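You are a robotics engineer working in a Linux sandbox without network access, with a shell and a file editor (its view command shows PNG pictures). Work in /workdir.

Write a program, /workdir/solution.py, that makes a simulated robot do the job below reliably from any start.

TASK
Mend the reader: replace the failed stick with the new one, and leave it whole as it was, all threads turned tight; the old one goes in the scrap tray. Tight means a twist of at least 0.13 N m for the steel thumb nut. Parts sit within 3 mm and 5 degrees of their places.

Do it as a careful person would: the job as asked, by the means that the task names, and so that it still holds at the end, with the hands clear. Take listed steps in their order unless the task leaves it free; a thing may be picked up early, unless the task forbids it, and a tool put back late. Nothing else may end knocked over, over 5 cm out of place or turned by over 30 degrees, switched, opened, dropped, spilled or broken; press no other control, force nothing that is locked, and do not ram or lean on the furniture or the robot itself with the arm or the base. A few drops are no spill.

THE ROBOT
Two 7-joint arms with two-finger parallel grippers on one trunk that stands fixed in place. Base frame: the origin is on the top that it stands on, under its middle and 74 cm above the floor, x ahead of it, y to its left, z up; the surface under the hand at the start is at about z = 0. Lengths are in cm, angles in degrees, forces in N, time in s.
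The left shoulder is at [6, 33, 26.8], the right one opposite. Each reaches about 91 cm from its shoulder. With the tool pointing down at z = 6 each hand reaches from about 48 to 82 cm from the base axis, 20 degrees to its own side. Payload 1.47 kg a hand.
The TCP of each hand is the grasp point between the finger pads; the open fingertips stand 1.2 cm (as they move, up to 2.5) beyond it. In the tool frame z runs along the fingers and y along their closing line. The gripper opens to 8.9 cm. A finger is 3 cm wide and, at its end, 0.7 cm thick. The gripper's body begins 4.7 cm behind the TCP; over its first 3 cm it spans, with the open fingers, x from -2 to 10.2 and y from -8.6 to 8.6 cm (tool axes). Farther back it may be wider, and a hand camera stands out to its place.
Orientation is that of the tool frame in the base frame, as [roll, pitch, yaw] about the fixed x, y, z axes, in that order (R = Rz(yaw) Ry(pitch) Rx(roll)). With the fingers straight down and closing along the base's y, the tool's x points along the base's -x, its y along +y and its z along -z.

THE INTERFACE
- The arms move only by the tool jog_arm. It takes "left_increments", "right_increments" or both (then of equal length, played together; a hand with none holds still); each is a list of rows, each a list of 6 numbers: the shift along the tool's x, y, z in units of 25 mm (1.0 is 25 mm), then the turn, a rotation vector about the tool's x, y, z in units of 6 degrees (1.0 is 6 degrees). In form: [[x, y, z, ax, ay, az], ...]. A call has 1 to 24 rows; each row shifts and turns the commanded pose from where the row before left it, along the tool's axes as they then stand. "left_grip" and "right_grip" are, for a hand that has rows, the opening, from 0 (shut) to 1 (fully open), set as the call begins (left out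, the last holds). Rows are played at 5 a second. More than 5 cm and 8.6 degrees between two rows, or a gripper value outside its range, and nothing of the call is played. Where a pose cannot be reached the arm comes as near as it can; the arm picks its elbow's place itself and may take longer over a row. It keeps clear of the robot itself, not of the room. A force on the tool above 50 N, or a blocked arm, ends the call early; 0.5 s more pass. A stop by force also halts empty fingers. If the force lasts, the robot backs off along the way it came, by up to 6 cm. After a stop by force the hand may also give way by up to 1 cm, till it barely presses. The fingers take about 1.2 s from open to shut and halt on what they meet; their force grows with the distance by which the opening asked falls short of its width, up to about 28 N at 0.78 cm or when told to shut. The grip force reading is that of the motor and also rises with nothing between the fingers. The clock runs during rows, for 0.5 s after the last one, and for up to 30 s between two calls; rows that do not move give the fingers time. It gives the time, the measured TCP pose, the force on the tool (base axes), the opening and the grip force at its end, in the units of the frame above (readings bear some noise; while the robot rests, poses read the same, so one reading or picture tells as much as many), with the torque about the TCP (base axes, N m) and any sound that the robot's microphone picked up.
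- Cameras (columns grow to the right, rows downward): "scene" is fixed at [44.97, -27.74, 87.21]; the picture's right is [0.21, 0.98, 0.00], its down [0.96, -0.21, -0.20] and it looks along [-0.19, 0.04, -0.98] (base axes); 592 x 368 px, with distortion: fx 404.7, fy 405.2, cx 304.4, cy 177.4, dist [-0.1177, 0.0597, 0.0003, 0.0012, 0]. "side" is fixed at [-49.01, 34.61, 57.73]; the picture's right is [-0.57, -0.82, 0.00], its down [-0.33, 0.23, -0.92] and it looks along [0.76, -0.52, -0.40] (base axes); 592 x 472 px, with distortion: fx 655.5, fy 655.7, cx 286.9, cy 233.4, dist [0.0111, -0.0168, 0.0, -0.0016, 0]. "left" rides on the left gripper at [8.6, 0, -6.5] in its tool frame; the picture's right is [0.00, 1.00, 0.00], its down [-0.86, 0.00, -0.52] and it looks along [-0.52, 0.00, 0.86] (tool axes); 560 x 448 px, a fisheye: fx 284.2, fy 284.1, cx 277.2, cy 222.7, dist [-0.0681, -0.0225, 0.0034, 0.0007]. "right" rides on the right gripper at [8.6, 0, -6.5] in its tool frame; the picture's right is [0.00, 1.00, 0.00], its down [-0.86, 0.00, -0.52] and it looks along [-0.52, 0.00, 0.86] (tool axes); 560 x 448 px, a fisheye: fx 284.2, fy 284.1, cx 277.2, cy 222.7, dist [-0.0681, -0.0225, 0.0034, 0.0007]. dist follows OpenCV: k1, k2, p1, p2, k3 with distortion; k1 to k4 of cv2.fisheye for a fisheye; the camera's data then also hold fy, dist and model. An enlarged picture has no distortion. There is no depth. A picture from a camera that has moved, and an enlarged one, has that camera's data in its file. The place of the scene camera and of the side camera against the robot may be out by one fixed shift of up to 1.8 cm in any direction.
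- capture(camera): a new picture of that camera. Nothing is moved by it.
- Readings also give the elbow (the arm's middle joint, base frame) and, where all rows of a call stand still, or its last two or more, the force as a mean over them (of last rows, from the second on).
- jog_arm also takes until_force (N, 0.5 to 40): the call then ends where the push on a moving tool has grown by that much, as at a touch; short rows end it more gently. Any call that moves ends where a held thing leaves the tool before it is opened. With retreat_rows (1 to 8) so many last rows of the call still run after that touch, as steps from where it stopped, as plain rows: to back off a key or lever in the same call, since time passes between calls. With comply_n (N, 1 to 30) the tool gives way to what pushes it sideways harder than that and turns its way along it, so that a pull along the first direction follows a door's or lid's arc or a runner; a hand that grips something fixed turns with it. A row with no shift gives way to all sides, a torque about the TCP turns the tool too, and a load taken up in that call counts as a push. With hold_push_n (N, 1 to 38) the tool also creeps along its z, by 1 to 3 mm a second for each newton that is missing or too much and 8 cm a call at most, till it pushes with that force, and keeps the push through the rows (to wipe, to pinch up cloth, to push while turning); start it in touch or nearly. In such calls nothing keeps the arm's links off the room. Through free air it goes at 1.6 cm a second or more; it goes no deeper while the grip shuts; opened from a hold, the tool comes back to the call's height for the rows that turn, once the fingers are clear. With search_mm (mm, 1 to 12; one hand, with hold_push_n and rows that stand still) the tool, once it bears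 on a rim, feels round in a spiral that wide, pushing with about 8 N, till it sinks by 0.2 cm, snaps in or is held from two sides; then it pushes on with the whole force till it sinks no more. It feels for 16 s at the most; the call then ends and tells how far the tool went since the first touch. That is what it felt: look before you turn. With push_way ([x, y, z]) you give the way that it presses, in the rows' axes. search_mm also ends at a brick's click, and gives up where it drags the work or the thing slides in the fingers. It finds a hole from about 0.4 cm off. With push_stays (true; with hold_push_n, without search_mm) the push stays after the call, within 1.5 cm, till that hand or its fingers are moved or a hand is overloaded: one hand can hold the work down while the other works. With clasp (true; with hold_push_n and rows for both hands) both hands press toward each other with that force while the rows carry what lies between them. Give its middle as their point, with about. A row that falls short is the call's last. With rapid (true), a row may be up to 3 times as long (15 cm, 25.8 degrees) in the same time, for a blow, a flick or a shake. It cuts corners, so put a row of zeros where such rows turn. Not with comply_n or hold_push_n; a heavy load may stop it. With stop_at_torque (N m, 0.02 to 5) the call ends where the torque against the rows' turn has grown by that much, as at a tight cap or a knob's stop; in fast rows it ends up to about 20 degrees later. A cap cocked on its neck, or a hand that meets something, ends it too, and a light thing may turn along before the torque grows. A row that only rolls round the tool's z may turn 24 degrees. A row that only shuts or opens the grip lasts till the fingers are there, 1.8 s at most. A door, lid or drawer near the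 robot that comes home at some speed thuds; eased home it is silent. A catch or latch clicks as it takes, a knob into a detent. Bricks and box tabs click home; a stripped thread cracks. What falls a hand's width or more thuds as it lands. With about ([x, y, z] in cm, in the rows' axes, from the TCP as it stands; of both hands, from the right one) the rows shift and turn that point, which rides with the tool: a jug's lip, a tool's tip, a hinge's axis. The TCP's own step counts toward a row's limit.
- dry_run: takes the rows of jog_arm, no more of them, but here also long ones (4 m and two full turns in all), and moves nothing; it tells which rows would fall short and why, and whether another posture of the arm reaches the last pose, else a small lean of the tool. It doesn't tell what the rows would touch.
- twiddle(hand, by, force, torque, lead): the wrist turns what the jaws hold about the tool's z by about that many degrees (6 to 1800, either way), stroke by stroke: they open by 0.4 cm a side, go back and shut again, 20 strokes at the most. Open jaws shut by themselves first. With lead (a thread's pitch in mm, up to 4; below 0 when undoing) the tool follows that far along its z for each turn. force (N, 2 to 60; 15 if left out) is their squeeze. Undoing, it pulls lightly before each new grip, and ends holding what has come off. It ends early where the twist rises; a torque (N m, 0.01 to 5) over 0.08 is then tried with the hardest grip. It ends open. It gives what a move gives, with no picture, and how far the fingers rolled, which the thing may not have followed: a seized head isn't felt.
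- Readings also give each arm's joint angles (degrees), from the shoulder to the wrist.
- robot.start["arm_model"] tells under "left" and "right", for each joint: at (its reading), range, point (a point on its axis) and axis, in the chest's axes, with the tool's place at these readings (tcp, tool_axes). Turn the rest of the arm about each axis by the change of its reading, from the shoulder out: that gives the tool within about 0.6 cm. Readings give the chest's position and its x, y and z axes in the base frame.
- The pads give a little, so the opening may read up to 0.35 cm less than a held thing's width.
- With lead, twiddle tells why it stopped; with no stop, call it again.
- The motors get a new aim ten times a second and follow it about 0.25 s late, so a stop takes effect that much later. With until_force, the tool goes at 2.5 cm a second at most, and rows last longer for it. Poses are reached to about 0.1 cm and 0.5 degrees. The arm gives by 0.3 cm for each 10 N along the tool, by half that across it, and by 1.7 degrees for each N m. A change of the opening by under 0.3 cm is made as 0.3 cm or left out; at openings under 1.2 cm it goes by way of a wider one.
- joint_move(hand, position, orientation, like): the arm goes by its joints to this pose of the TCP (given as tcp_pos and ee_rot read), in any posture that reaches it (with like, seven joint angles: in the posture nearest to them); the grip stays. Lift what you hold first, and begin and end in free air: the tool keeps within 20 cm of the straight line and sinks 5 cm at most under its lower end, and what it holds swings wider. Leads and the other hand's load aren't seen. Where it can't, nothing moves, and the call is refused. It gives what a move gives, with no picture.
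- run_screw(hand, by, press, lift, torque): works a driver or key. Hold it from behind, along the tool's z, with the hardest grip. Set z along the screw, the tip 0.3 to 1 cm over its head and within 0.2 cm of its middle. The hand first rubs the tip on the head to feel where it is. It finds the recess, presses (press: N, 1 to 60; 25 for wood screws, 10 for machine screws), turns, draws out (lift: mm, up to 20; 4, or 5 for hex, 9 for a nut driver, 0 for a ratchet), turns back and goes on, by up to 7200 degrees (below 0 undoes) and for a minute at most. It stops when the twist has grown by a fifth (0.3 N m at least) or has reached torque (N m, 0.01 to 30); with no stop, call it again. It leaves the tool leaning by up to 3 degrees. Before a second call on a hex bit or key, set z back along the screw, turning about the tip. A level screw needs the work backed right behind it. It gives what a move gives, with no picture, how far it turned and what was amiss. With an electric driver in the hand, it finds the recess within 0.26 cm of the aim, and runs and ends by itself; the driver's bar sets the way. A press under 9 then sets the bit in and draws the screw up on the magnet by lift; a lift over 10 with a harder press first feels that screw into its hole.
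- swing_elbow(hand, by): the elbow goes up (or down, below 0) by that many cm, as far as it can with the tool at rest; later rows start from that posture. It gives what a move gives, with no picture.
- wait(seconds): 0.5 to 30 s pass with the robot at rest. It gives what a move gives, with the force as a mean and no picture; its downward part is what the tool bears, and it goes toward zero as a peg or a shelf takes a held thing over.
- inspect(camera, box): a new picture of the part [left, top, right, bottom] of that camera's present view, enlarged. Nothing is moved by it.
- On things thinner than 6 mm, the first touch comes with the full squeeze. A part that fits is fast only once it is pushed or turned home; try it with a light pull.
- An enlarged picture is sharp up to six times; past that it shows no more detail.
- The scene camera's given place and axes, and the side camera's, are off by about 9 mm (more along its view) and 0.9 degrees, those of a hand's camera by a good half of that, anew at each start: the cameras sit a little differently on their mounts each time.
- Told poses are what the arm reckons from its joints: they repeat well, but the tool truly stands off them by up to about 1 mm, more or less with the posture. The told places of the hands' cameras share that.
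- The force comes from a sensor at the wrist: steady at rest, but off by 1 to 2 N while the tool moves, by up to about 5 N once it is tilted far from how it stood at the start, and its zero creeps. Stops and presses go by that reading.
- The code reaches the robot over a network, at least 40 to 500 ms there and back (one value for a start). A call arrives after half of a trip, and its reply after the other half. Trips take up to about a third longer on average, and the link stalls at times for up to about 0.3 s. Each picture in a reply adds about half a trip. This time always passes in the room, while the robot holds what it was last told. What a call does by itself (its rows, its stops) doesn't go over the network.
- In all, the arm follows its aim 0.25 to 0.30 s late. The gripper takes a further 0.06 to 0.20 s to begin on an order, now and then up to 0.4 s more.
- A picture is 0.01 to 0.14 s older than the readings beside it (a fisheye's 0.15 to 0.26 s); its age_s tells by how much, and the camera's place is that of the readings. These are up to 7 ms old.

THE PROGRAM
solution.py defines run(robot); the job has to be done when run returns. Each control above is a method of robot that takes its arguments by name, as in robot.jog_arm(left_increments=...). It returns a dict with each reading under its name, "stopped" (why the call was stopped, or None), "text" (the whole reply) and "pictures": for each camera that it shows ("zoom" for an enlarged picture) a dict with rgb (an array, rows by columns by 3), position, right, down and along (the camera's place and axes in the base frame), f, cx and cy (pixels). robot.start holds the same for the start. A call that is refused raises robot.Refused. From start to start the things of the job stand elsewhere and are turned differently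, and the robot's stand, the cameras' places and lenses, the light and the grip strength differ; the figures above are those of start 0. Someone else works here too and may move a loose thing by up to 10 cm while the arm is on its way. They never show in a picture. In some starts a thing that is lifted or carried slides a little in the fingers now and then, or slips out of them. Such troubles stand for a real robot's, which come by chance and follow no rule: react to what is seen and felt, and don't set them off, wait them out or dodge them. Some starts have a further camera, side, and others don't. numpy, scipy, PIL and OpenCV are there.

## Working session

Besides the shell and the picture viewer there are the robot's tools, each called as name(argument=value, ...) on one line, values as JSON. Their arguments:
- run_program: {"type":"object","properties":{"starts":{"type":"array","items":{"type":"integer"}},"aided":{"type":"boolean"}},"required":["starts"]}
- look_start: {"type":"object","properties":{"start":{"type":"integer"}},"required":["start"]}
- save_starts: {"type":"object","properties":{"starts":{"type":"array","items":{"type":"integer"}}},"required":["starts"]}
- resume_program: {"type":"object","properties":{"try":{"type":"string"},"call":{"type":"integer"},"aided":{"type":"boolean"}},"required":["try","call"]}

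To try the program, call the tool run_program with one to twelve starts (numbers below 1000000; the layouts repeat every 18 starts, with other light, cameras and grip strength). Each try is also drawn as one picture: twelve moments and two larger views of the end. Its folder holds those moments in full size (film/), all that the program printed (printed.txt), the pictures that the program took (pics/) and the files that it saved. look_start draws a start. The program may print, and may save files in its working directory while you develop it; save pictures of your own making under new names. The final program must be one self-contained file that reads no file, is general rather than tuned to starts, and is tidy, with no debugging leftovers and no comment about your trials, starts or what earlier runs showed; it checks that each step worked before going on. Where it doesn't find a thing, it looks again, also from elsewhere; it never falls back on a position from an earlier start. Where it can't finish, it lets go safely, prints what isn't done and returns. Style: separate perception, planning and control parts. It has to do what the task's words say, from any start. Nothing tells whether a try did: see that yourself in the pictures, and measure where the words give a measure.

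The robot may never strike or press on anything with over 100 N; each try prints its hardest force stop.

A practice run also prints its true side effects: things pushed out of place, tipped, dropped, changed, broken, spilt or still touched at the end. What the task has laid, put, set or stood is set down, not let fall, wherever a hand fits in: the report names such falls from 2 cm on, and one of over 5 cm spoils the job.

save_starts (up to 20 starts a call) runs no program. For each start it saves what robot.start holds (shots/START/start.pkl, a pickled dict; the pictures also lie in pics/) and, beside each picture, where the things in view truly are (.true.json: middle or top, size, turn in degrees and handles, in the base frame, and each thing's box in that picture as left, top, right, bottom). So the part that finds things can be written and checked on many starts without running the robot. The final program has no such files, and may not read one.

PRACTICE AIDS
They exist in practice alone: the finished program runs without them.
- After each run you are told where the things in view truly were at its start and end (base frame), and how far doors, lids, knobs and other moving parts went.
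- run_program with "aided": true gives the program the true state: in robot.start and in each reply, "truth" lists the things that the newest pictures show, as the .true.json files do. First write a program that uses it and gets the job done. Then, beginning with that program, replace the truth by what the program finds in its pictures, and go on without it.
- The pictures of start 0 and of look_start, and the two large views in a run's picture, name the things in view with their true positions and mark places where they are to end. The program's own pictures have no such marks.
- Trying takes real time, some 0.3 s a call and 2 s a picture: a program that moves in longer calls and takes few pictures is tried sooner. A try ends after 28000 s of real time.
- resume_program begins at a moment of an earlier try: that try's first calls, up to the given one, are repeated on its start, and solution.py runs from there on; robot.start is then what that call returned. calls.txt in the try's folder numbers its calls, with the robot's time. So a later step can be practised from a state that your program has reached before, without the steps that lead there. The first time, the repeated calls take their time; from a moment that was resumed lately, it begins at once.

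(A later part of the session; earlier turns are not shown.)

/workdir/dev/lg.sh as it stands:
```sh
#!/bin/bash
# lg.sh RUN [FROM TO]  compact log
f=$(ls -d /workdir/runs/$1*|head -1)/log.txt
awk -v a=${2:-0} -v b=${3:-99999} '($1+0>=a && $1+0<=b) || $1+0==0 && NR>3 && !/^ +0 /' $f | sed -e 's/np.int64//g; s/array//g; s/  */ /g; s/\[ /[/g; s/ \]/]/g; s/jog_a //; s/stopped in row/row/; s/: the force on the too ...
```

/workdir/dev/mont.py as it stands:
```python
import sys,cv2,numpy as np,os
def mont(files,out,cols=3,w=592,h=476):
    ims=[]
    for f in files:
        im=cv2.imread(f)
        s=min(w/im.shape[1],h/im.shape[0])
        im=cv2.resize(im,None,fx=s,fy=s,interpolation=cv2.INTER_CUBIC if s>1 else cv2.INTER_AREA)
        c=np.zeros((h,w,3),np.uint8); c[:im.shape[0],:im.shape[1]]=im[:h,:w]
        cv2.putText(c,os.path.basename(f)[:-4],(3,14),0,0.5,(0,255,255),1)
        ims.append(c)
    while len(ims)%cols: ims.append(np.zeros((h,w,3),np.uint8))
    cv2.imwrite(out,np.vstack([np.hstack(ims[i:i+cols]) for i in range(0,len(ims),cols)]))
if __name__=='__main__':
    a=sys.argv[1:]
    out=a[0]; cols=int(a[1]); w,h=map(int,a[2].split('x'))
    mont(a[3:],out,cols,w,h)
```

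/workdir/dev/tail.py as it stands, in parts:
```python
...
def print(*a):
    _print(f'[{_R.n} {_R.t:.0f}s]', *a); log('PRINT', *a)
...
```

```bash
cd /workdir && dev/lg.sh 028 386 470 | sed 's/ T \[[^]]*\]//' | cut -c1-190
```

```text
 386 677.7 RATE reader left 0.82 [32.84 -3.23 0.02] yaw -117.2 moved [0 -0.05 0.02 0.02 0.02 0.09] ERR [0.04 -0.03 -0.03] yaw -0.2 tilt 0
 387 680.9 r 11 [-0.38 -0.03 4.92 0.04 -0.35 0.05] force=6 -> [31.42, -6.0, 5.82] [-179.9, 36.0, -117.3] F [-0.8, -0.2, -0.5] w 0.0 q [13 -3 37 155 134 12 36] 
 388 682.9 r 9 [0.66 -0.01 0.9 -0.03 -0.06 0] force=4 -> [31.38, -6.06, 5.06] [-179.9, 36.0, -117.4] F [-0.9, 0.1, -0.1] w 0.0 STOP row 7 (right hand) touch
 389 684.0 r 3 [0.19 0 0.21 0 0 0] -> [31.38, -6.06, 5.05] [-179.8, 36.0, -117.2] F [-4.0, -2.9, 11.1] w 0.0 
 390 685.2 r 3 [0.25 0.03 0.13 0 0 0] -> [31.37, -6.06, 5.05] [-179.7, 36.1, -117.2] F [-5.1, -3.3, 17.1] w 0.0 
 391 686.4 r 3 [0.27 0.06 0.04 0 0 0] -> [31.36, -6.07, 5.04] [-179.6, 36.5, -117.1] F [-3.1, -2.6, 20.3] w 0.0 
 392 687.6 r 3 [0.19 0.02 -0.01 0 0 0] -> [31.35, -6.08, 5.04] [-179.5, 36.7, -117.1] F [-3.0, -2.0, 22.0] w 0.0 
 393 688.8 r 3 [0.16 0.03 -0.04 0 0 0] -> [31.35, -6.09, 5.04] [-179.5, 37.0, -117.0] F [-1.8, 0.5, 22.1] w 0.0 
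 394 690.0 r 3 [0.1 0.03 0.01 0 0 0] -> [31.34, -6.1, 5.04] [-179.5, 37.2, -117.0] F [-1.0, 2.5, 20.3] w 0.0 
 395 691.2 r 3 [0.08 0.04 0.08 0 0 0] -> [31.33, -6.11, 5.04] [-179.4, 37.4, -117.0] F [-0.2, 1.0, 22.9] w 0.0 
 396 692.4 r 3 [0.06 0 0.01 0 0 0] -> [31.33, -6.11, 5.04] [-179.4, 37.4, -117.0] F [-1.2, 0.1, 26.5] w 0.0 
 397 693.5 r 3 [0.03 0.01 -0.09 0 0 0] -> [31.33, -6.14, 5.05] [-179.4, 37.6, -117.0] F [1.1, 2.8, 21.4] w 0.0 
 398 694.7 r 3 [0.04 -0.01 0.07 0 0 0] -> [31.33, -6.14, 5.05] [-179.4, 37.6, -116.9] F [0.0, 2.0, 25.0] w 0.0 
 399 694.7 RATE reader left 0.94 [32.82 -3.24 -0.02] yaw -117.3 moved [0.02 -0.02 -0.02 -0.04 -0.05 -0.06] ERR [0.02 -0.04 -0.07] yaw -0.3 tilt 0
 400 697.3 l 8 [0.05 -0.14 3.2 -0.02 -0.17 0.11] force=6 -> [34.9, 0.79, 6.79] [179.9, -0.1, 62.9] F [-0.3, 0.0, 0.1] w 2.6 
 401 699.5 l 8 [0 0 2.42 0.04 -0.05 0.05] force=5 -> [34.94, 0.78, 4.33] [179.9, -0.1, 62.9] F [-0.3, 0.1, 0.3] w 2.6 
 401 699.5 COME_DOWN True
 402 700.9 l 1 [0 0 0 0 0 0] grip=0.47 -> [34.93, 0.78, 4.33] [179.9, -0.1, 62.9] F [-0.4, -0.1, 0.2] w 1.49 
 402 700.9 CLOSE_ON True
 403 702.1 l 3 [0 0 -0.14 0 0 0] -> [34.93, 0.78, 4.33] [179.9, -0.1, 62.9] F [0.5, -0.9, -2.9] w 1.49 
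 404 703.3 l 3 [0 0 -0.14 0 0 0] -> [34.92, 0.78, 4.33] [179.8, -0.1, 62.9] F [2.0, -2.6, -8.5] w 1.49 
 405 704.4 l 3 [0 0 -0.14 0 0 0] -> [34.91, 0.79, 4.33] [179.8, -0.1, 62.9] F [2.8, -3.5, -10.7] w 1.49 
 406 705.6 l 3 [0 0 -0.14 0 0 0] -> [34.94, 0.75, 4.94] [179.9, -0.1, 62.9] F [-0.8, 0.2, -0.2] w 1.49 HEARD pop 
 407 707.4 l 6 [0.02 -0.02 -0.99 0 0 0] force=8 -> [34.97, 0.79, 5.86] [179.9, -0.1, 62.9] F [0.0, -0.2, 0.0] w 1.49 
 408 708.6 r 3 [-0.19 0 -0.21 0 0 0] -> [31.33, -6.13, 5.05] [-179.4, 37.4, -116.9] F [1.2, 2.0, 19.5] w 0.0 
 409 709.8 r 3 [-0.2 -0.01 -0.2 0 0 0] -> [31.3, -6.16, 5.06] [-179.6, 37.3, -117.0] F [3.7, 4.6, 8.6] w 0.0 
 410 711.0 r 3 [-0.26 -0.05 -0.08 0 0 0] -> [31.28, -6.19, 5.07] [-179.8, 37.0, -117.2] F [1.7, 3.4, 5.3] w 0.0 
 411 712.2 r 3 [-0.18 -0.02 -0.05 0 0 0] -> [31.2, -6.29, 5.07] [-179.8, 36.6, -117.2] F [0.8, 1.3, 2.5] w 0.0 
 412 713.4 r 3 [-0.09 -0.02 -0.03 0 0 0] -> [31.16, -6.29, 5.07] [-180.0, 36.4, -117.3] F [-0.3, 1.0, 2.2] w 0.0 
 413 714.8 r 3 [-0.07 0 -0.04 0 0 0] -> [31.16, -6.29, 5.07] [-180.0, 36.4, -117.3] F [0.0, 0.7, 2.3] w 0.0 
 414 716.0 r 3 [-0.07 -0.01 -0.04 0 0 0] -> [31.09, -6.37, 5.06] [180.0, 36.2, -117.3] F [-1.2, 0.2, 0.5] w 0.0 
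 415 717.9 r 7 [0 0 -8. 0 0 0] -> [28.95, -10.53, 11.47] [179.9, 36.3, -117.4] F [-1.1, -0.1, -0.7] w 0.0 q [28 -32 25 173 93 18 85] 
 415 717.9 ROUTE ('right', ([-22.57, -49.5 , 34.]), 'top 34.0', ([-150., -29., -0., 126., -0., 83., 0]))
 416 723.8 r 24 [39.83 -23.61 -34.51 8.23 21.08 17.11] -> [17.66, -63.43, 26.38] [180.0, 15.2, -136.2] F [-0.9, 0.5, -0.2] w 0.0 q [-34 -30 -36 134 -3 77 71] 
 417 727.9 r 18 [22.72 36.43 -11.99 1.82 15.12 13.44] -> [-22.54, -49.48, 34.04] [-179.8, 0.1, -150.1] F [-0.5, 0.3, 0.0] w 0.0 q [-71 -56 -46 122 -38 101 41] 
 417 727.9 ROUTE ('left', ([46.15, 10.2 , 6.83]), 'top 8.4', ([30., 17., -0., 130., -0., 32., 93.]))
 418 732.4 l 18 [13.49 5.67 -0.89 0.1 0.05 0.14] -> [46.15, 10.19, 6.79] [179.9, -0.1, 62.4] F [-0.7, -0.3, 0.1] w 1.49 q [3 15 26 130 -11 38 100] 
 419 732.4 RATE first nut left 1.00 [45.96 9.96 0] yaw 62.8 moved [0.04 0.06 0 0 0 0] ERR [0.06 -0.04 -0.05] yaw 88.8 tilt 0
 420 732.4 REFIT plug on left True seen 0.34 found 0.98 moved [0.08 -0.01 -0.08 0.02 2.72 0] ERR [0.04 -0.09 -0.1] yaw 0.4 tilt 0
 421 734.1 l 4 [0.33 -0.05 1.78 0.04 -2.7 -0.11] -> [46.24, 10.45, 5.01] [-179.9, 2.9, 62.7] F [-0.3, -0.4, -0.2] w 1.49 
 422 736.7 l 10 [0.03 0 0.79 -0.03 0.1 -0.02] force=4.5 -> [46.24, 10.43, 4.28] [-179.9, 2.9, 62.7] F [-0.3, -0.4, 0.4] w 1.49 
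 422 736.7 THREAD_ON True
 423 738.5 l 6 [0.02 0 0.49 0 0 0] force=7 -> [46.27, 10.37, 3.8] [-179.9, 2.8, 62.7] F [-1.0, -0.1, 2.8] w 1.49 
 423 738.5 SLIDE_ON True
 424 739.6 l 1 [0 0 0 0 0 0] grip=2.6 -> [46.22, 10.37, 3.74] [-179.9, 2.9, 62.7] F [0.0, -0.3, 0.0] w 2.57 
 425 741.2 l 5 [-0.22 -0.01 -4.49 0 0 0] -> [46.2, 10.38, 8.15] [180.0, 2.8, 62.7] F [-0.4, -0.3, -0.2] w 2.57 
 426 741.2 RATE first nut left 0.71 [46. 10.02 0] yaw 62.8 moved [0.07 -0.01 0 0 0 0] ERR [0 0.02 -0.05] yaw 88.8 tilt 0
 427 741.2 REFIT plug on first nut True seen 0.82 found 0.85 moved [0.01 0 0 0 0 0] ERR [-0.01 0.01 0.02] yaw 0.8 tilt 0
 427 741.2 PRINT CONFIRM plug True [0.01 0 0 0 0 0]
 427 741.2 ===== 9 draw the old stick from its socket
 427 741.2 CHOOSE_VISIT ('left', (3))
 427 741.2 ROUTE ('left', ([32.82, -3.24, 12.]), 'top 12.0', ([54., 5., -0., 130., 0., 45., 71.]))
 428 745.2 l 14 [-19.23 0.89 -3.25 1.05 2.77 44.97] -> [32.79, -3.23, 12.0] [180.0, 0.2, 17.7] F [-0.4, -0.4, 0.1] w 2.57 q [13 7 41 130 -6 45 76] 
 429 745.2 RATE reader left 0.85 [32.87 -3.24 -0.01] yaw -117.3 moved [-0.02 0.04 -0.01 0.06 0.03 0] ERR [0.07 -0.04 -0.06] yaw -0.3 tilt 0
 430 745.2 RATE reader left 0.66 [32.87 -3.26 0.02] yaw -117.3 moved [0.01 0.01 0.02 0.06 0.04 0] ERR [0.07 -0.06 -0.03] yaw -0.3 tilt 0
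 431 745.2 REFIT old stick on reader True seen 1.00 found 0.77 moved [0.29 -0.03 0.02 0.11 -0.1 -0.08] ERR [-0.01 -0.03 0.04] yaw -0.4 tilt 90
 432 745.2 RATE reader left 0.83 [32.87 -3.25 -0.01] yaw -117.3 moved [0 0 -0.01 -0.03 0 0.01] ERR [0.07 -0.05 -0.06] yaw -0.3 tilt 0
 432 745.2 PRINT STICK [0.01 -0.03 0.02 0.11 -0.1 -0.08]
 432 745.2 CHOOSE_PAIR ('right', 20, 3)
 432 745.2 ROUTE ('left', ([-22.57, 49.5 , 34.]), 'top 34.0', ([-149., -29., -0., 126., -0., 83., 0]))
 433 752.4 l 24 [38.29 -26.76 -8.28 -0.12 -0.08 -40.41] -> [46.95, 39.18, 20.12] [179.8, 0.3, 58.2] F [-0.5, -0.3, -0.1] w 2.57 q [-22 -9 13 131 3 58 47] 
 434 757.8 l 24 [24.55 -39.38 -6.69 -0.08 0.07 -44.1] -> [14.68, 69.22, 26.92] [179.8, 0.0, 102.1] F [-0.2, -0.2, -0.1] w 2.57 q [-52 -22 -21 130 -8 70 33] 
 435 763.0 l 23 [4.91 -44.6 -7.2 -0.03 0.07 -47.77] -> [-22.52, 49.36, 34.18] [-180.0, -0.1, 150.1] F [-0.5, -0.1, 0.2] w 2.57 q [-88 -44 -41 124 -27 92 29] 
 436 764.4 r 1 [0 0 0 0 0 0] grip=2.6 -> [-22.53, -49.49, 34.03] [-179.8, 0.1, -150.1] F [-0.7, 0.1, 0.0] w 2.6 
 436 764.4 ROUTE ('right', ([27.22, -14.22, 8.52]), 'JUMP', ([60., -9., -19., 166., 142., 19., 18.]))
 437 765.5 r 2 [-0.04 0 0 0.1 -0.04 0.08] -> [-22.53, -49.49, 34.03] [-179.8, 0.1, -150.1] F [-0.5, 0.0, 0.0] w 2.6 
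 438 770.8 joint r 1 [0 0 0 0 0 0] -> [27.19, -14.21, 34.03] [179.9, 39.9, -117.3] F [-1.0, -0.1, -0.6] w 2.6 q [94 -55 -27 137 148 -57 16] 
 439 773.2 r 9 [16.37 -0.03 19.53 0.02 -0.03 0] -> [27.15, -14.28, 8.47] [179.9, 39.9, -117.4] F [-1.2, -0.2, -0.5] w 2.6 q [68 -31 -29 172 132 1 23] 
 440 773.2 RATE reader right 0.68 [32.86 -3.26 0.02] yaw -117.3 moved [0.01 0 0.02 -0.1 0.17 -0.03] ERR [0.06 -0.07 -0.03] yaw -0.3 tilt 0
 441 774.6 l 1 [0 0 0 0 0 0] grip=3.2 -> [-22.52, 49.36, 34.17] [-180.0, -0.1, 150.1] F [-0.3, -0.1, -0.1] w 3.16 
 441 774.6 ROUTE ('left', ([32.6 , -3.71, 9.61]), 'top 34.2', ([54., 16., 1., 132., -0., 32., 117.]))
 442 780.1 l 24 [-15.11 45.46 6.98 -0.06 -0.01 34.02] -> [18.47, 68.65, 27.0] [-179.6, 0.1, 116.2] F [-0.2, -0.4, 0.2] w 3.16 q [-54 -20 -14 129 -5 70 50] 
 443 785.5 l 24 [-40.6 22.74 5.94 -0.05 -0.01 29.16] -> [47.96, 35.02, 20.99] [-179.7, -0.2, 87.2] F [-0.4, -0.3, 0.1] w 3.16 q [-24 -8 20 129 3 60 82] 
 444 790.9 l 24 [-42.43 -5.02 11.51 -0.04 -0.01 24.3] -> [32.74, -3.67, 9.46] [-179.8, -0.1, 62.7] F [-0.5, -0.4, 0.3] w 3.16 q [5 13 50 130 -15 42 128] 
 445 790.9 RATE reader left 0.78 [32.84 -3.23 -0.02] yaw -117.3 moved [-0.02 -0.03 -0.02 -0.03 0.1 0.01] ERR [0.04 -0.03 -0.07] yaw -0.3 tilt 0
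 446 793.4 r 8 [0 -0.01 3.09 -0.04 -0.2 0.04] force=6 -> [28.11, -12.46, 6.11] [180.0, 40.3, -117.3] F [-1.0, -0.3, -0.6] w 2.6 
 447 795.4 r 7 [0 0 2.39 -0.02 0.04 0.02] force=5 -> [28.77, -11.1, 4.3] [-179.9, 40.3, -117.3] F [-1.0, 0.0, -0.6] w 2.6 
 447 795.4 COME_DOWN True
 448 796.8 r 1 [0 0 0 0 0 0] grip=0.06 -> [28.8, -11.11, 4.3] [180.0, 40.3, -117.3] F [-0.2, -0.3, -0.2] w 1.08 
 448 796.8 CLOSE_ON True
 449 796.8 RATE reader left 0.90 [32.81 -3.25 -0.02] yaw -117.4 moved [0.04 -0.02 -0.02 -0.23 0.03 -0.1] ERR [0.02 -0.06 -0.07] yaw -0.4 tilt 0
 450 799.2 l 7 [-0.1 -0.13 2.99 -0.08 -0.17 0.16] force=6 -> [32.54, -3.72, 6.46] [-179.8, 0.4, 62.7] F [-0.2, -0.1, 0.3] w 3.16 
 451 801.2 l 7 [0.01 0.01 2.4 -0.02 0.1 0.05] force=5 -> [32.57, -3.73, 4.07] [-179.8, 0.4, 62.7] F [-0.5, -0.6, 0.0] w 3.16 
 451 801.2 COME_DOWN True
 452 802.5 l 1 [0 0 0 0 0 0] grip=1.2 -> [32.58, -3.73, 4.07] [-179.8, 0.4, 62.7] F [0.2, -0.3, 0.3] w 2.2 
 452 802.5 CLOSE_ON True
 453 803.7 l 3 [0.14 0 0 0 0 0] -> [32.58, -3.73, 4.06] [-179.8, 0.4, 62.7] F [-0.9, -3.1, 0.2] w 2.2 
 454 804.9 l 3 [0.14 0 0 0 0 0] -> [32.57, -3.64, 4.05] [-179.8, 0.5, 62.7] F [-1.8, -5.5, 0.4] w 2.2 
 455 806.1 l 3 [0.14 0 0 0 0 0] -> [32.58, -3.61, 4.05] [-179.9, 0.5, 62.7] F [-1.6, -5.9, 0.2] w 2.2 
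 456 807.3 l 3 [0.14 0 0 0 0 0] -> [32.61, -3.56, 4.06] [-179.9, 0.5, 62.7] F [-2.4, -6.7, 0.2] w 2.2 
 457 808.5 l 3 [0.14 0 0 0 0 0] -> [32.88, -3.14, 4.07] [-179.8, 0.4, 62.7] F [-1.1, -1.7, 0.1] w 2.2 HEARD pop 
 457 808.5 PRINT SLIDE True pop [-0.9 -1.6 -0.2]
 458 809.9 l 1 [0 0 0 0 0 0] grip=3.2 -> [32.88, -3.15, 4.07] [-179.8, 0.2, 62.7] F [-0.3, -0.1, 0.3] w 3.19 
 459 811.1 r 1 [0 0 0 0 0 0] grip=2.6 -> [28.75, -11.1, 4.31] [180.0, 40.3, -117.3] F [-0.9, -0.1, -0.7] w 2.57 
 460 813.1 l 7 [-0.02 0 -8. 0 0.14 0] -> [32.9, -3.12, 12.09] [-179.9, 0.2, 62.7] F [0.1, 0.0, 0.1] w 3.19 q [4 8 50 130 -8 45 122] 
 461 815.1 r 7 [0.02 0.04 -8.01 0.01 -0.04 -0.02] -> [26.38, -15.66, 10.51] [179.9, 40.2, -117.3] F [-0.8, 0.2, -0.5] w 2.57 q [74 -45 -34 174 126 -11 27] 
 461 815.1 ROUTE ('right', ([-22.57, -49.5 , 34.]), 'JUMP', ([-148., -29., -1., 126., -1., 83., 1.]))
 462 817.4 r 8 [-15.24 0.03 -17.97 -0.07 0.07 0] -> [26.45, -15.58, 34.12] [179.8, 40.2, -117.2] F [-0.7, -0.1, -0.6] w 2.57 q [94 -59 -25 138 147 -59 17] 
 463 824.0 joint r 1 [0 0 0 0 0 0] -> [-22.58, -49.44, 34.04] [-179.9, 0.0, -150.1] F [-0.7, 0.2, 0.1] w 2.57 q [-143 -29 -5 126 -2 83 2] 
 464 825.0 r 2 [0.01 -0.02 0.01 -0.03 0 -0.03] -> [-22.54, -49.48, 34.03] [-179.9, -0.1, -150.1] F [-0.7, -0.1, 0.2] w 2.57 
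 465 825.0 RATE reader left 0.55 [32.82 -3.16 0.02] yaw -117.3 moved [-0.09 -0.03 0.02 -0.03 0.11 0.04] ERR [0.02 0.04 -0.03] yaw -0.3 tilt 0
 466 825.0 REFIT old stick on reader True seen 1.00 found 0.57 moved [-0.37 -0.01 0.14 0.02 0.96 0.08] ERR [-0.03 0.04 0.17] yaw -0.3 tilt 90
 467 825.0 RATE reader left 0.79 [32.83 -3.16 0.02] yaw -117.3 moved [0 0 0.02 -0.06 0.1 0.02] ERR [0.03 0.04 -0.03] yaw -0.3 tilt 0
 467 825.0 PRINT STICK [-0.66 -0.01 0.14 0.02 0.96 0.08]
 467 825.0 ===== 10 put the old stick in the tray
 467 825.0 CHOOSE_VISIT ('left', (3))
 468 827.3 l 1 [0 0 0 0 0 0] grip=3.2 -> [32.89, -3.12, 12.06] [-179.8, 0.2, 62.7] F [-0.4, -0.1, 0.1] w 3.19 
 468 827.3 ROUTE ('left', ([32.83, -3.15, 8.73]), 'top 12.1', ([55., 15., -1., 132., -1., 33., 118.]))
 469 829.5 l 7 [-0.06 -0.05 3.34 -0.13 1.26 -0.06] -> [32.77, -3.14, 8.71] [-179.9, -1.1, 62.8] F [-0.3, -0.5, 0.4] w 3.19 
 470 829.5 RATE reader left 0.72 [32.77 -3.17 0] yaw -117.3 moved [0.03 -0.05 0 0.06 0.04 0.06] ERR [-0.03 0.03 -0.05] yaw -0.3 tilt 0
 File "solution.py", line 1373, in call
 reply = getattr(self.robot, control)(**arguments)
 File "solution.py", line 2196, in call
 try: r = getattr(s.robot, name)(**k)
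 ~~~~~~~~~~~~~~~~~~~~~~^^^^^
 ~~~~~~~~~~~~^^
Refused: it found no way there; nothing moved

The above exception was the direct cause of the following exception:

Traceback (most recent call last):
 File "solution.py", line 2160, in run
 step()
 ~~~~^^
 File "solution.py", line 2285, in go
 step(); _floor_png(self)
 ~~~~^^
 File "solution.py", line 2118, in seat_stick
 self.slide_stick("new stick", 1, self.stick_gap("new stick") + 0.6)
 ~~~~~~~~~~~~~~~~^^^^^^^^^^^^^^^^^^^^^^^^^^^^^^^^^^^^^^^^^^^^^^^^^^^
 File "solution.py", line 2091, in slide_stick
 self.stand_back(holder, worker)
 ~~~~~~~~~~~~~~~^^^^^^^^^^^^^^^^
 File "solution.py", line 2019, in stand_back
 self.rest(holder)
 ~~~~~~~~~^^^^^^^^
 File "solution.py", line 1509, in rest
 self.travel(arm, self.planner.rest_pose(arm.name))
 ~~~~~~~~~~~^^^^^^^^^^^^^^^^^^^^^^^^^^^^^^^^^^^^^^^
 File "solution.py", line 1504, in travel
 arm.jump(lifted(goal, height), posture)
 ~~~~~~~~^^^^^^^^^^^^^^^^^^^^^^^^^^^^^^^
 File "solution.py", line 1449, in jump
 self.track(pose, self.call("joint_move", hand=self.name, position=place_of(pose).tolist(),
 ~~~~~~~~~^^^^^^^^^^^^^^^^^^^^^^^^^^^^^^^^^^^^^^^^^^^^^^^^^^^^^^^^^^^^^^^^
 File "solution.py", line 1375, in call
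 raise Failure(f"the robot refused a move ({refusal})") from refusal
<run_path>.Failure: the robot refused a move (it found no way there; nothing moved)
```

```bash
cd /workdir && dev/lg.sh 028 470 600 | sed 's/ T \[[^]]*\]//' | cut -c1-190 | head -150
```

```text
 470 829.5 RATE reader left 0.72 [32.77 -3.17 0] yaw -117.3 moved [0.03 -0.05 0 0.06 0.04 0.06] ERR [-0.03 0.03 -0.05] yaw -0.3 tilt 0
 471 831.6 l 6 [-0.06 -0.04 2.11 -0.14 -0.07 -0.05] force=6 -> [32.78, -3.13, 6.64] [179.7, -1.2, 62.8] F [-0.2, -0.5, 0.0] w 3.19 
 472 833.8 l 8 [-0.05 -0.01 2.41 0.07 -0.06 -0.01] force=5 -> [32.81, -3.17, 4.26] [179.7, -1.2, 62.8] F [-0.4, -0.2, 0.3] w 3.19 
 472 833.8 COME_DOWN True
 473 835.0 l 1 [0 0 0 0 0 0] grip=1.2 -> [32.8, -3.17, 4.26] [179.7, -1.2, 62.8] F [-0.2, -0.2, 0.3] w 2.2 
 473 835.0 CLOSE_ON True
 474 837.6 l 10 [0.04 0.03 -2.22 -0.11 0.1 0.01] force=9 -> [32.75, -3.12, 6.51] [179.7, -1.2, 62.8] F [-0.3, -0.5, -0.3] w 2.2 
 474 837.6 ROUTE ('left', ([30.08, -23.15, 6.12]), 'top 7.7', ([66., 41., 1., 92., -1., 47., -23.]))
 475 843.1 l 24 [-3.96 10.41 -1.26 -1.27 -0.95 93.31] -> [32.1, -15.22, 7.8] [179.7, -0.6, -30.6] F [-0.7, -0.4, -0.2] w 2.2 q [14 40 55 107 -41 54 58] 
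 476 847.2 l 17 [5.52 5.66 1.61 -0.29 -0.45 59.39] -> [30.12, -23.09, 6.23] [179.9, -0.4, -90.0] F [-0.4, -0.2, -0.1] w 2.2 q [24 56 59 89 -52 65 5] 
 477 847.2 RATE tray left 0.69 [30.08 -23.51 0] yaw 90.0 moved [-0.09 0.01 0 0 0 -0.06] ERR [0.08 -0.21 0] yaw 0.0 tilt 0
 478 847.2 REFIT old stick on left True seen 0.54 found 0.83 moved [0.05 -0.02 -0.05 0 -2.22 0.11] ERR [0.03 -0.04 0.05] yaw 0.1 tilt 91
 479 848.6 l 2 [0.05 0.04 -0.05 0.05 2.13 0.13] -> [29.99, -23.14, 6.3] [-179.9, -2.2, -90.0] F [-0.5, -0.3, 0.0] w 2.2 
 480 850.8 l 8 [-0.1 -0.02 2.58 -0.03 0.07 0.02] force=5 -> [30.01, -23.19, 3.66] [179.9, -2.5, -90.0] F [-0.2, -0.3, -0.1] w 2.2 
 481 852.8 l 10 [-0.04 -0.02 0.9 0.03 -0.02 0.03] force=3.5 -> [30.03, -23.23, 3.33] [179.8, -2.5, -90.0] F [-0.3, -0.3, 0.6] w 2.2 STOP row 7 (left hand) touch
 482 854.0 wait ([-0.4, -0.3, 0.4], [0.07, -0.06, 0.0]) ([-0.4, -0.1, 0.0], [0.0, -0.07, -0.02]) 
 482 854.0 SET_DOWN True
 483 854.9 l 1 [0 0 0 0 0 0] grip=3.2 -> [30.03, -23.23, 3.32] [179.8, -2.5, -90.0] F [-0.3, -0.3, 0.2] w 3.19 
 484 856.5 l 5 [0.2 0.02 -4.5 0 0 0] -> [30.03, -23.21, 7.8] [179.9, -2.5, -90.0] F [-0.6, -0.2, 0.2] w 3.19 
 485 856.5 RATE tray left 0.67 [30.03 -23.58 0] yaw 90.2 moved [-0.07 0.05 0 0 0 0.2] ERR [0.03 -0.28 0] yaw 0.2 tilt 0
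 486 856.5 REFIT old stick on tray True seen 1.00 found 0.84 moved [0.02 -0.02 0 0 0.01 -0.35] ERR [0.05 -0.05 0] yaw -0.1 tilt 90
 486 856.5 PRINT CONFIRM old stick True [0.02 -0.02 0 0 0.01 -0.35]
 486 856.5 ===== 11 lay the new stick in
 486 856.5 CHOOSE_VISIT ('left', (3))
 487 858.2 l 1 [0 0 0 0 0 0] grip=3.2 -> [30.02, -23.21, 7.79] [179.8, -2.5, -90.0] F [-0.5, -0.3, -0.1] w 3.19 
 487 858.2 ROUTE ('left', ([20.86, -23.03, 7.18]), 'top 7.8', ([76., 36., -1., 101., 1., 42., -24.]))
 488 860.6 l 8 [0.25 9.17 0.66 -0.01 -2.51 8.72] -> [20.83, -23.07, 7.19] [-179.9, 0.2, -98.8] F [-0.3, -0.1, 0.2] w 3.19 q [27 53 62 97 -52 64 7] 
 489 860.6 RATE new stick left 0.99 [20.88 -22.88 0] yaw -98.9 moved [0.15 0.01 0 0 0 179.86] ERR [0.02 -0.01 0] yaw 0.1 tilt 90
 489 860.6 CHOOSE_VISIT ('left', (0))
 490 862.1 l 1 [0 0 0 0 0 0] grip=3.2 -> [20.84, -23.07, 7.19] [-179.9, 0.2, -98.7] F [-0.2, -0.4, 0.1] w 3.19 
 490 862.1 ROUTE ('left', ([20.88, -22.88, 7.18]), 'top 7.2', ([74., 36., 1., 102., -1., 42., -23.]))
 491 864.1 l 6 [-0.17 -0.01 0.01 -0.05 0.1 0.13] -> [20.95, -22.9, 7.18] [-179.9, 0.2, -98.7] F [-0.2, -0.1, -0.1] w 3.19 
 492 864.1 RATE new stick left 0.98 [20.91 -22.84 0] yaw -98.8 moved [-0.04 0.03 0 0 0 0.07] ERR [0.06 0.03 0] yaw 0.2 tilt 90
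 493 866.2 l 6 [-0.04 -0.01 2.1 -0.03 0.06 -0.02] force=6 -> [20.93, -22.83, 5.04] [-179.9, 0.2, -98.7] F [-0.4, -0.2, 0.4] w 3.19 
 494 868.2 l 7 [0.01 0 2.39 -0.03 0.06 0.03] force=5 -> [20.93, -22.79, 2.68] [-179.9, 0.1, -98.7] F [-0.3, -0.5, -0.1] w 3.19 
 494 868.2 COME_DOWN True
 495 869.4 l 1 [0 0 0 0 0 0] grip=1.2 -> [20.92, -22.84, 2.67] [-180.0, -0.2, -98.8] F [-0.7, -0.4, 0.5] w 2.2 
 495 869.4 CLOSE_ON True
 496 872.0 l 10 [0.01 0 -2.19 -0.02 0.16 0.02] force=9 -> [20.9, -22.84, 4.77] [-180.0, -0.2, -98.8] F [-0.1, 0.1, -0.6] w 2.2 
 496 872.0 ROUTE ('left', ([32.77, -3.15, 7.07]), 'top 7.6', ([54., 15., -0., 133., 0., 32., -64.]))
 497 877.5 l 24 [-21.92 -5.39 -2.29 0 -0.03 18.46] -> [32.81, -3.16, 6.92] [-179.8, -0.4, -117.4] F [0.0, -0.1, 0.1] w 2.2 q [-20 43 78 129 -54 55 -26] 
 498 877.5 RATE reader left 1.00 [32.92 -3.16 -0.02] yaw -117.2 moved [-0.07 0.13 -0.02 -0.05 0.01 0.04] ERR [0.12 0.04 -0.07] yaw -0.2 tilt 0
 499 877.5 REFIT new stick on left True seen 0.47 found 1.00 moved [0.14 0.02 -0.04 -0.02 -1.02 -0.02] ERR [0 -0.06 -0.09] yaw -0.4 tilt 90
 500 879.3 l 4 [-0.14 -0.1 2.08 -0.13 -1.05 -0.1] -> [32.91, -3.07, 4.84] [-179.9, 0.7, -117.3] F [0.0, -0.1, 0.0] w 2.2 
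 501 881.7 l 10 [0 -0.01 0.77 -0.04 -0.04 -0.03] force=4.5 -> [32.92, -3.08, 4.35] [-179.9, 0.7, -117.3] F [-0.6, 0.0, -0.1] w 2.2 STOP row 9 (left hand) touch
 502 882.9 wait ([-0.8, 0.0, 0.1], [0.03, -0.07, -0.01]) ([-0.5, 0.0, -0.2], [-0.01, -0.09, -0.02]) 
 503 883.9 l 2 [-0.01 0 -0.5 0 0 0] -> [32.97, -3.08, 4.88] [-179.9, 0.7, -117.3] F [-0.1, -0.2, -0.2] w 2.2 
 504 885.0 l 3 [0.07 0 -0.08 -0.13 -0.12 -0.1] -> [32.91, -3.17, 4.97] [-179.9, 0.7, -117.3] F [-0.4, -0.2, -0.1] w 2.2 
 505 887.5 l 10 [0.01 0 0.81 -0.04 -0.04 -0.03] force=4.5 -> [32.87, -3.14, 4.34] [-179.9, 0.7, -117.4] F [-0.7, 0.1, -0.2] w 2.2 STOP row 9 (left hand) touch
 506 888.7 wait ([-1.0, 0.2, -0.3], [0.06, -0.05, -0.02]) ([-0.5, 0.1, -0.2], [-0.03, -0.08, -0.02]) 
 507 889.7 l 2 [-0.01 0 -0.5 0 0 0] -> [32.94, -3.12, 4.87] [-179.9, 0.7, -117.3] F [-0.3, -0.1, -0.1] w 2.2 
 508 890.9 l 3 [-0.2 -0.02 -0.09 -0.13 -0.12 -0.17] -> [33.02, -2.96, 4.98] [179.8, 1.0, -117.0] F [-0.4, -0.2, -0.1] w 2.2 
 509 893.6 l 11 [0.02 0 0.81 0.05 0.05 0.06] force=4.5 -> [32.97, -2.97, 4.37] [179.8, 1.0, -117.0] F [-0.5, -0.1, -0.2] w 2.2 STOP row 11 (left hand) touch
 510 894.8 wait ([-0.8, -0.2, -0.2], [0.04, -0.11, -0.01]) ([-0.5, -0.1, -0.1], [0.0, -0.08, -0.02]) 
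 511 895.8 l 2 [-0.01 0 -0.5 0 0 0] -> [33.01, -2.95, 4.91] [179.8, 1.0, -117.0] F [-0.4, -0.4, -0.3] w 2.2 
 512 897.0 l 3 [0.1 -0.11 -0.06 0.18 0.18 0.2] -> [33.05, -3.11, 4.89] [179.8, 1.0, -117.0] F [-0.4, -0.2, -0.3] w 2.2 
 513 899.4 l 10 [0.01 0 0.78 0.05 0.05 0.06] force=4.5 -> [32.95, -3.14, 4.41] [179.8, 0.7, -117.4] F [-1.1, 0.1, 0.1] w 2.2 STOP row 9 (left hand) touch
 514 900.6 wait ([-1.0, 0.2, 0.5], [0.01, -0.02, -0.02]) ([-0.5, 0.1, 0.0], [-0.02, -0.08, -0.02]) 
 515 901.6 l 2 [-0.01 0 -0.5 0 0 0] -> [33.04, -3.06, 4.93] [179.8, 0.7, -117.4] F [-0.5, -0.1, 0.0] w 2.2 
 516 902.8 l 3 [-0.04 0.15 -0.03 0.17 -0.12 -0.2] -> [32.9, -2.98, 4.99] [-179.7, 0.7, -117.4] F [-0.3, -0.3, -0.1] w 2.2 
 517 905.6 l 11 [0.02 0.01 0.81 -0.1 -0.04 -0.06] force=4.5 -> [32.91, -3.02, 4.24] [-179.7, 0.7, -117.3] F [-0.8, -0.5, -0.4] w 2.2 
 517 905.6 THREAD_ON True
 518 907.1 l 4 [0 0 0.25 0 0 0] force=7 -> [32.94, -2.97, 4.14] [-179.8, 0.9, -117.3] F [-0.6, -0.5, 0.8] w 2.2 STOP row 4 (left hand) touch
 519 908.3 wait ([-0.7, 0.0, 0.2], [0.02, -0.1, 0.0]) ([-0.6, 0.0, -0.2], [-0.01, -0.09, -0.02]) 
 519 908.3 SLIDE_ON True
 520 909.5 l 1 [0 0 0 0 0 0] grip=3.2 -> [32.95, -2.98, 4.14] [-179.7, 0.9, -117.3] F [-0.4, -0.4, 0.2] w 3.19 
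 521 910.9 l 4 [-0.07 -0.02 -4.5 0 0 0] -> [32.91, -3.01, 8.62] [-179.7, 0.9, -117.3] F [-0.1, -0.4, 0.2] w 3.19 
 522 910.9 RATE reader left 0.86 [32.85 -3.21 -0.02] yaw -117.4 moved [0.07 -0.04 -0.02 -0.4 0.03 -0.17] ERR [0.06 -0.01 -0.07] yaw -0.4 tilt 0
 523 910.9 REFIT new stick on reader True seen 0.98 found 0.85 moved [0.21 -0.02 0.02 0.01 0.03 0] ERR [-0.12 -0.34 -0.11] yaw -0.4 tilt 89
 523 910.9 PRINT CONFIRM new stick True [0.21 -0.02 0.02 0.01 0.03 0]
 523 910.9 ===== 12 push the new stick home
 523 910.9 CHOOSE_PAIR ('right', 19, 3)
 523 910.9 ROUTE ('left', ([-22.57, 49.5 , 34.]), 'JUMP', ([-150., -29., -0., 126., -0., 83., 0]))
 524 914.3 l 9 [-0.36 -0.11 -25.36 0.05 0 0] -> [32.89, -3.02, 33.98] [-179.7, 0.9, -117.3] F [-0.4, -0.5, 0.0] w 3.19 q [-34 33 110 103 -31 90 -38] 
 525 919.3 joint l 1 [0 0 0 0 0 0] -> [-22.59, 49.47, 33.95] [179.9, 0.2, 150.1] F [-0.3, -0.2, 0.3] w 3.19 q [-145 -29 -4 126 -2 83 2] 
 526 920.2 l 2 [0 0.01 -0.01 0.03 0.06 0.03] -> [-22.58, 49.5, 33.96] [180.0, 0.1, 150.0] F [-0.2, -0.2, 0.2] w 3.19 
 527 921.0 r 1 [0 0 0 0 0 0] grip=2.6 -> [-22.54, -49.48, 34.03] [-179.9, 0.0, -150.1] F [-0.7, -0.1, -0.1] w 2.57 
 527 921.0 ROUTE ('right', ([27.75, -13.18, 9.09]), 'JUMP', ([-72., 38., 81., 163., -120., 13., -121.]))
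 528 922.2 r 2 [-0.02 0 -0.01 0.05 -0.02 0.05] -> [-22.54, -49.48, 34.03] [-179.9, 0.0, -150.1] F [-0.6, 0.1, -0.2] w 2.57 
 529 929.9 joint r 1 [0 0 0 0 0 0] -> [27.74, -13.22, 33.99] [179.6, 30.0, -117.4] F [-1.1, -0.4, -0.4] w 2.57 q [-11 -33 20 129 -142 -68 -66] 
 530 932.2 r 9 [12.45 -0.17 21.57 0.01 -0.01 0.06] -> [27.75, -13.16, 9.03] [179.5, 30.1, -117.5] F [-0.9, 0.0, -0.6] w 2.57 q [8 -12 -2 169 -100 -25 -131] 
 531 932.2 RATE reader right 0.78 [32.97 -3.15 0.11] yaw -117.6 moved [-0.1 0.08 0.11 -0.03 0.2 -0.22] ERR [0.16 0.04 0.06] yaw -0.6 tilt 0
 532 933.4 l 1 [0 0 0 0 0 0] grip=3.2 -> [-22.58, 49.5, 33.96] [180.0, 0.1, 150.0] F [-0.4, -0.2, 0.3] w 3.19 
 532 933.4 ROUTE ('left', ([32.89, -3.27, 9.7]), 'top 34.0', ([53., 15., 0., 133., -0., 32., 116.]))
 533 938.9 l 24 [-15.05 45.38 6.93 0.03 0.08 34.07] -> [18.36, 68.61, 26.99] [-179.7, -0.1, 116.0] F [-0.4, -0.3, 0.3] w 3.19 q [-116 -26 39 129 16 72 31] 
 534 944.3 l 24 [-40.26 22.88 5.86 -0.04 0.12 29.2] -> [47.65, 35.19, 21.11] [-179.9, 0.0, 86.7] F [-0.2, -0.2, 0.1] w 3.19 q [-85 -35 71 127 36 70 55] 
 535 949.7 l 24 [-42.21 -4.49 11.29 -0.07 0.1 24.34] -> [32.67, -3.32, 9.82] [-179.9, 0.2, 62.2] F [-0.3, -0.3, 0.4] w 3.19 q [-49 -51 94 126 59 66 75] 
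 536 949.7 RATE reader left 0.66 [32.82 -3.16 0.03] yaw -117.3 moved [0.07 -0.12 0.03 -0.02 0.17 0.34] ERR [0.02 0.03 -0.02] yaw -0.3 tilt 0
 537 952.2 r 8 [-0.12 0.01 3.04 0.46 -0.15 0.04] force=6 -> [28.47, -11.72, 6.51] [179.9, 30.0, -117.7] F [-0.6, -0.3, -0.5] w 2.57 
 538 954.4 r 8 [0 -0.01 2.4 0.01 -0.06 -0.02] force=5 -> [29.04, -10.64, 4.52] [179.8, 30.3, -117.7] F [-0.8, -0.2, -0.5] w 2.57 
 538 954.4 COME_DOWN True
 539 955.6 r 1 [0 0 0 0 0 0] grip=0.06 -> [29.03, -10.64, 4.52] [179.8, 30.3, -117.7] F [-1.3, -0.2, -0.1] w 1.08 
 539 955.6 CLOSE_ON True
 540 955.6 RATE reader left 0.58 [32.79 -3.15 -0.04] yaw -117.3 moved [0.01 -0.04 -0.04 -0.19 0.09 -0.05] ERR [-0.01 0.04 -0.09] yaw -0.3 tilt 0
 541 958.1 l 8 [0.09 0.03 3.37 0.08 0.32 -0.48] force=6 -> [32.71, -3.22, 6.51] [-179.8, -0.2, 62.7] F [-0.2, -0.5, 0.1] w 3.19 
 542 960.3 l 8 [-0.01 0.01 2.42 -0.01 -0.02 0.01] force=5 -> [32.74, -3.23, 3.98] [-179.8, -0.2, 62.8] F [-0.4, -0.1, 0.1] w 3.19 
 542 960.3 COME_DOWN True
 543 961.5 l 1 [0 0 0 0 0 0] grip=1.2 -> [32.73, -3.24, 4.09] [-179.8, -0.2, 62.7] F [-0.5, -0.4, 0.4] w 2.2 
 543 961.5 CLOSE_ON True
 544 962.4 l 1 [0 0 0.08 0 0 0] -> [32.75, -3.25, 4.09] [-179.8, -0.3, 62.7] F [-1.2, 0.3, 3.4] w 2.2 
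 545 963.6 l 3 [-0.14 0 0 0 0 0] -> [32.75, -3.31, 4.08] [-179.8, -0.3, 62.8] F [-0.1, 0.0, 2.9] w 2.2 
 546 964.8 l 3 [-0.14 0 0 0 0 0] -> [32.68, -3.48, 4.08] [-179.8, -0.2, 62.7] F [-0.2, 0.9, 2.7] w 2.2 
 547 966.0 l 3 [-0.14 0 0 0 0 0] -> [32.59, -3.59, 4.08] [-179.8, -0.1, 62.7] F [-0.6, 0.9, 3.5] w 2.2 
 548 967.1 l 3 [-0.14 0 0 0 0 0] -> [32.52, -3.76, 4.07] [-179.8, -0.2, 62.7] F [-0.2, 0.9, 3.1] w 2.2 
 549 968.3 l 3 [-0.14 0 0 0 0 0] -> [32.49, -3.83, 4.04] [-179.8, -0.2, 62.8] F [-0.1, 1.5, 3.3] w 2.2 
 550 969.5 l 3 [-0.14 0 0 0 0 0] -> [32.48, -3.84, 4.05] [-179.8, -0.3, 62.8] F [0.6, 3.9, 3.8] w 2.2 
 551 970.7 l 3 [-0.14 0 0 0 0 0] -> [32.47, -3.85, 4.05] [-179.8, -0.4, 62.9] F [1.2, 5.2, 4.2] w 2.2 
 552 971.9 l 3 [-0.14 0 0 0 0 0] -> [32.47, -3.87, 4.06] [-179.8, -0.5, 63.0] F [1.9, 6.2, 4.3] w 2.2 
 553 973.1 l 3 [-0.14 0 0 0 0 0] -> [32.41, -3.96, 4.04] [-179.7, -0.3, 62.9] F [2.2, 7.7, 4.0] w 2.2 HEARD snap 
 553 973.1 PRINT SLIDE True snap [2.4 8.2 3.9]
 554 974.3 l 3 [0.22 -0.04 -0.1 0 0 0] -> [32.4, -3.96, 4.04] [-179.7, -0.3, 62.9] F [2.2, 4.8, 1.9] w 2.2 
 555 975.5 l 3 [0.15 -0.01 -0.05 0 0 0] -> [32.37, -3.94, 4.04] [-179.8, -0.3, 63.0] F [3.6, 0.0, 0.5] w 2.2 
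 556 976.7 l 3 [0.06 0.08 -0.01 0 0 0] -> [32.38, -3.94, 4.03] [-179.7, -0.2, 62.8] F [-1.9, 1.8, 0.3] w 2.2 
 557 978.6 l 3 [0.03 -0.07 0 0 0 0] -> [32.39, -3.92, 4.03] [-179.8, -0.3, 62.9] F [0.5, -0.5, -1.5] w 2.2 
 558 980.6 l 1 [0 0 0 0 0 0] grip=3.2 -> [32.35, -3.92, 4.12] [-179.8, -0.3, 62.9] F [-0.3, -0.2, 0.4] w 3.19 
 559 981.8 r 1 [0 0 0 0 0 0] grip=2.6 -> [29.05, -10.63, 4.51] [179.8, 30.3, -117.7] F [-0.8, 0.1, -0.6] w 2.57 
 560 983.7 l 7 [-0.02 0 -8.06 -0.05 0.05 -0.05] -> [32.39, -4.01, 12.19] [-179.8, -0.3, 62.9] F [-0.6, -0.2, 0.2] w 3.19 q [-47 -50 91 124 55 68 78] 
 561 985.7 r 7 [-0.02 0 -8.01 -0.04 -0.03 0.02] -> [27.22, -14.28, 11.48] [179.7, 30.4, -117.6] F [-0.7, 0.2, -0.7] w 2.57 q [5 -18 1 166 -117 -29 -112] 
 561 985.7 ROUTE ('right', ([-22.57, -49.5 , 34.]), 'JUMP', ([-150., -29., 0., 126., 0., 83., 0]))
 562 988.0 r 8 [-11.38 0.05 -19.49 -0.11 -0.07 -0.06] -> [27.14, -14.39, 34.03] [179.7, 30.4, -117.6] F [-0.9, 0.1, -0.7] w 2.57 q [-8 -34 16 131 -144 -68 -66] 
 563 988.0 REFUSED joint_move it found no way there; nothing moved
 563 988.0 PRINT Could not push the new stick home: the robot refused a move (it found no way there; nothing moved).
 563 988.0 Traceback (most recent call last):
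 File "solution.py", line 1373, in call
 reply = getattr(self.robot, control)(**arguments)
 File "solution.py", line 2196, in call
 try: r = getattr(s.robot, name)(**k)
 ~~~~~~~~~~~~~~~~~~~~~~^^^^^
 ~~~~~~~~~~~~^^
Refused: it found no way there; nothing moved

The above exception was the direct cause of the following exception:

Traceback (most recent call last):
 File "solution.py", line 2160, in run
 step()
 ~~~~^^
 File "solution.py", line 2285, in go
 step(); _floor_png(self)
 ~~~~^^
 File "solution.py", line 2118, in seat_stick
 self.slide_stick("new stick", 1, self.stick_gap("new stick") + 0.6)
 ~~~~~~~~~~~~~~~~^^^^^^^^^^^^^^^^^^^^^^^^^^^^^^^^^^^^^^^^^^^^^^^^^^^
 File "solution.py", line 2091, in slide_stick
 self.stand_back(holder, worker)
 ~~~~~~~~~~~~~~~^^^^^^^^^^^^^^^^
```

```bash
cd /workdir && d=runs/028_start19; python3 dev/mont.py dev/m.png 2 760x600 $d/o_0498.jpg $d/o_0499.jpg $d/o_0522.jpg $d/o_0523.jpg; python3 -c "
from PIL import Image; print(Image.open('$d/o_0498.jpg').size)"
```

```text
(560, 560)
```

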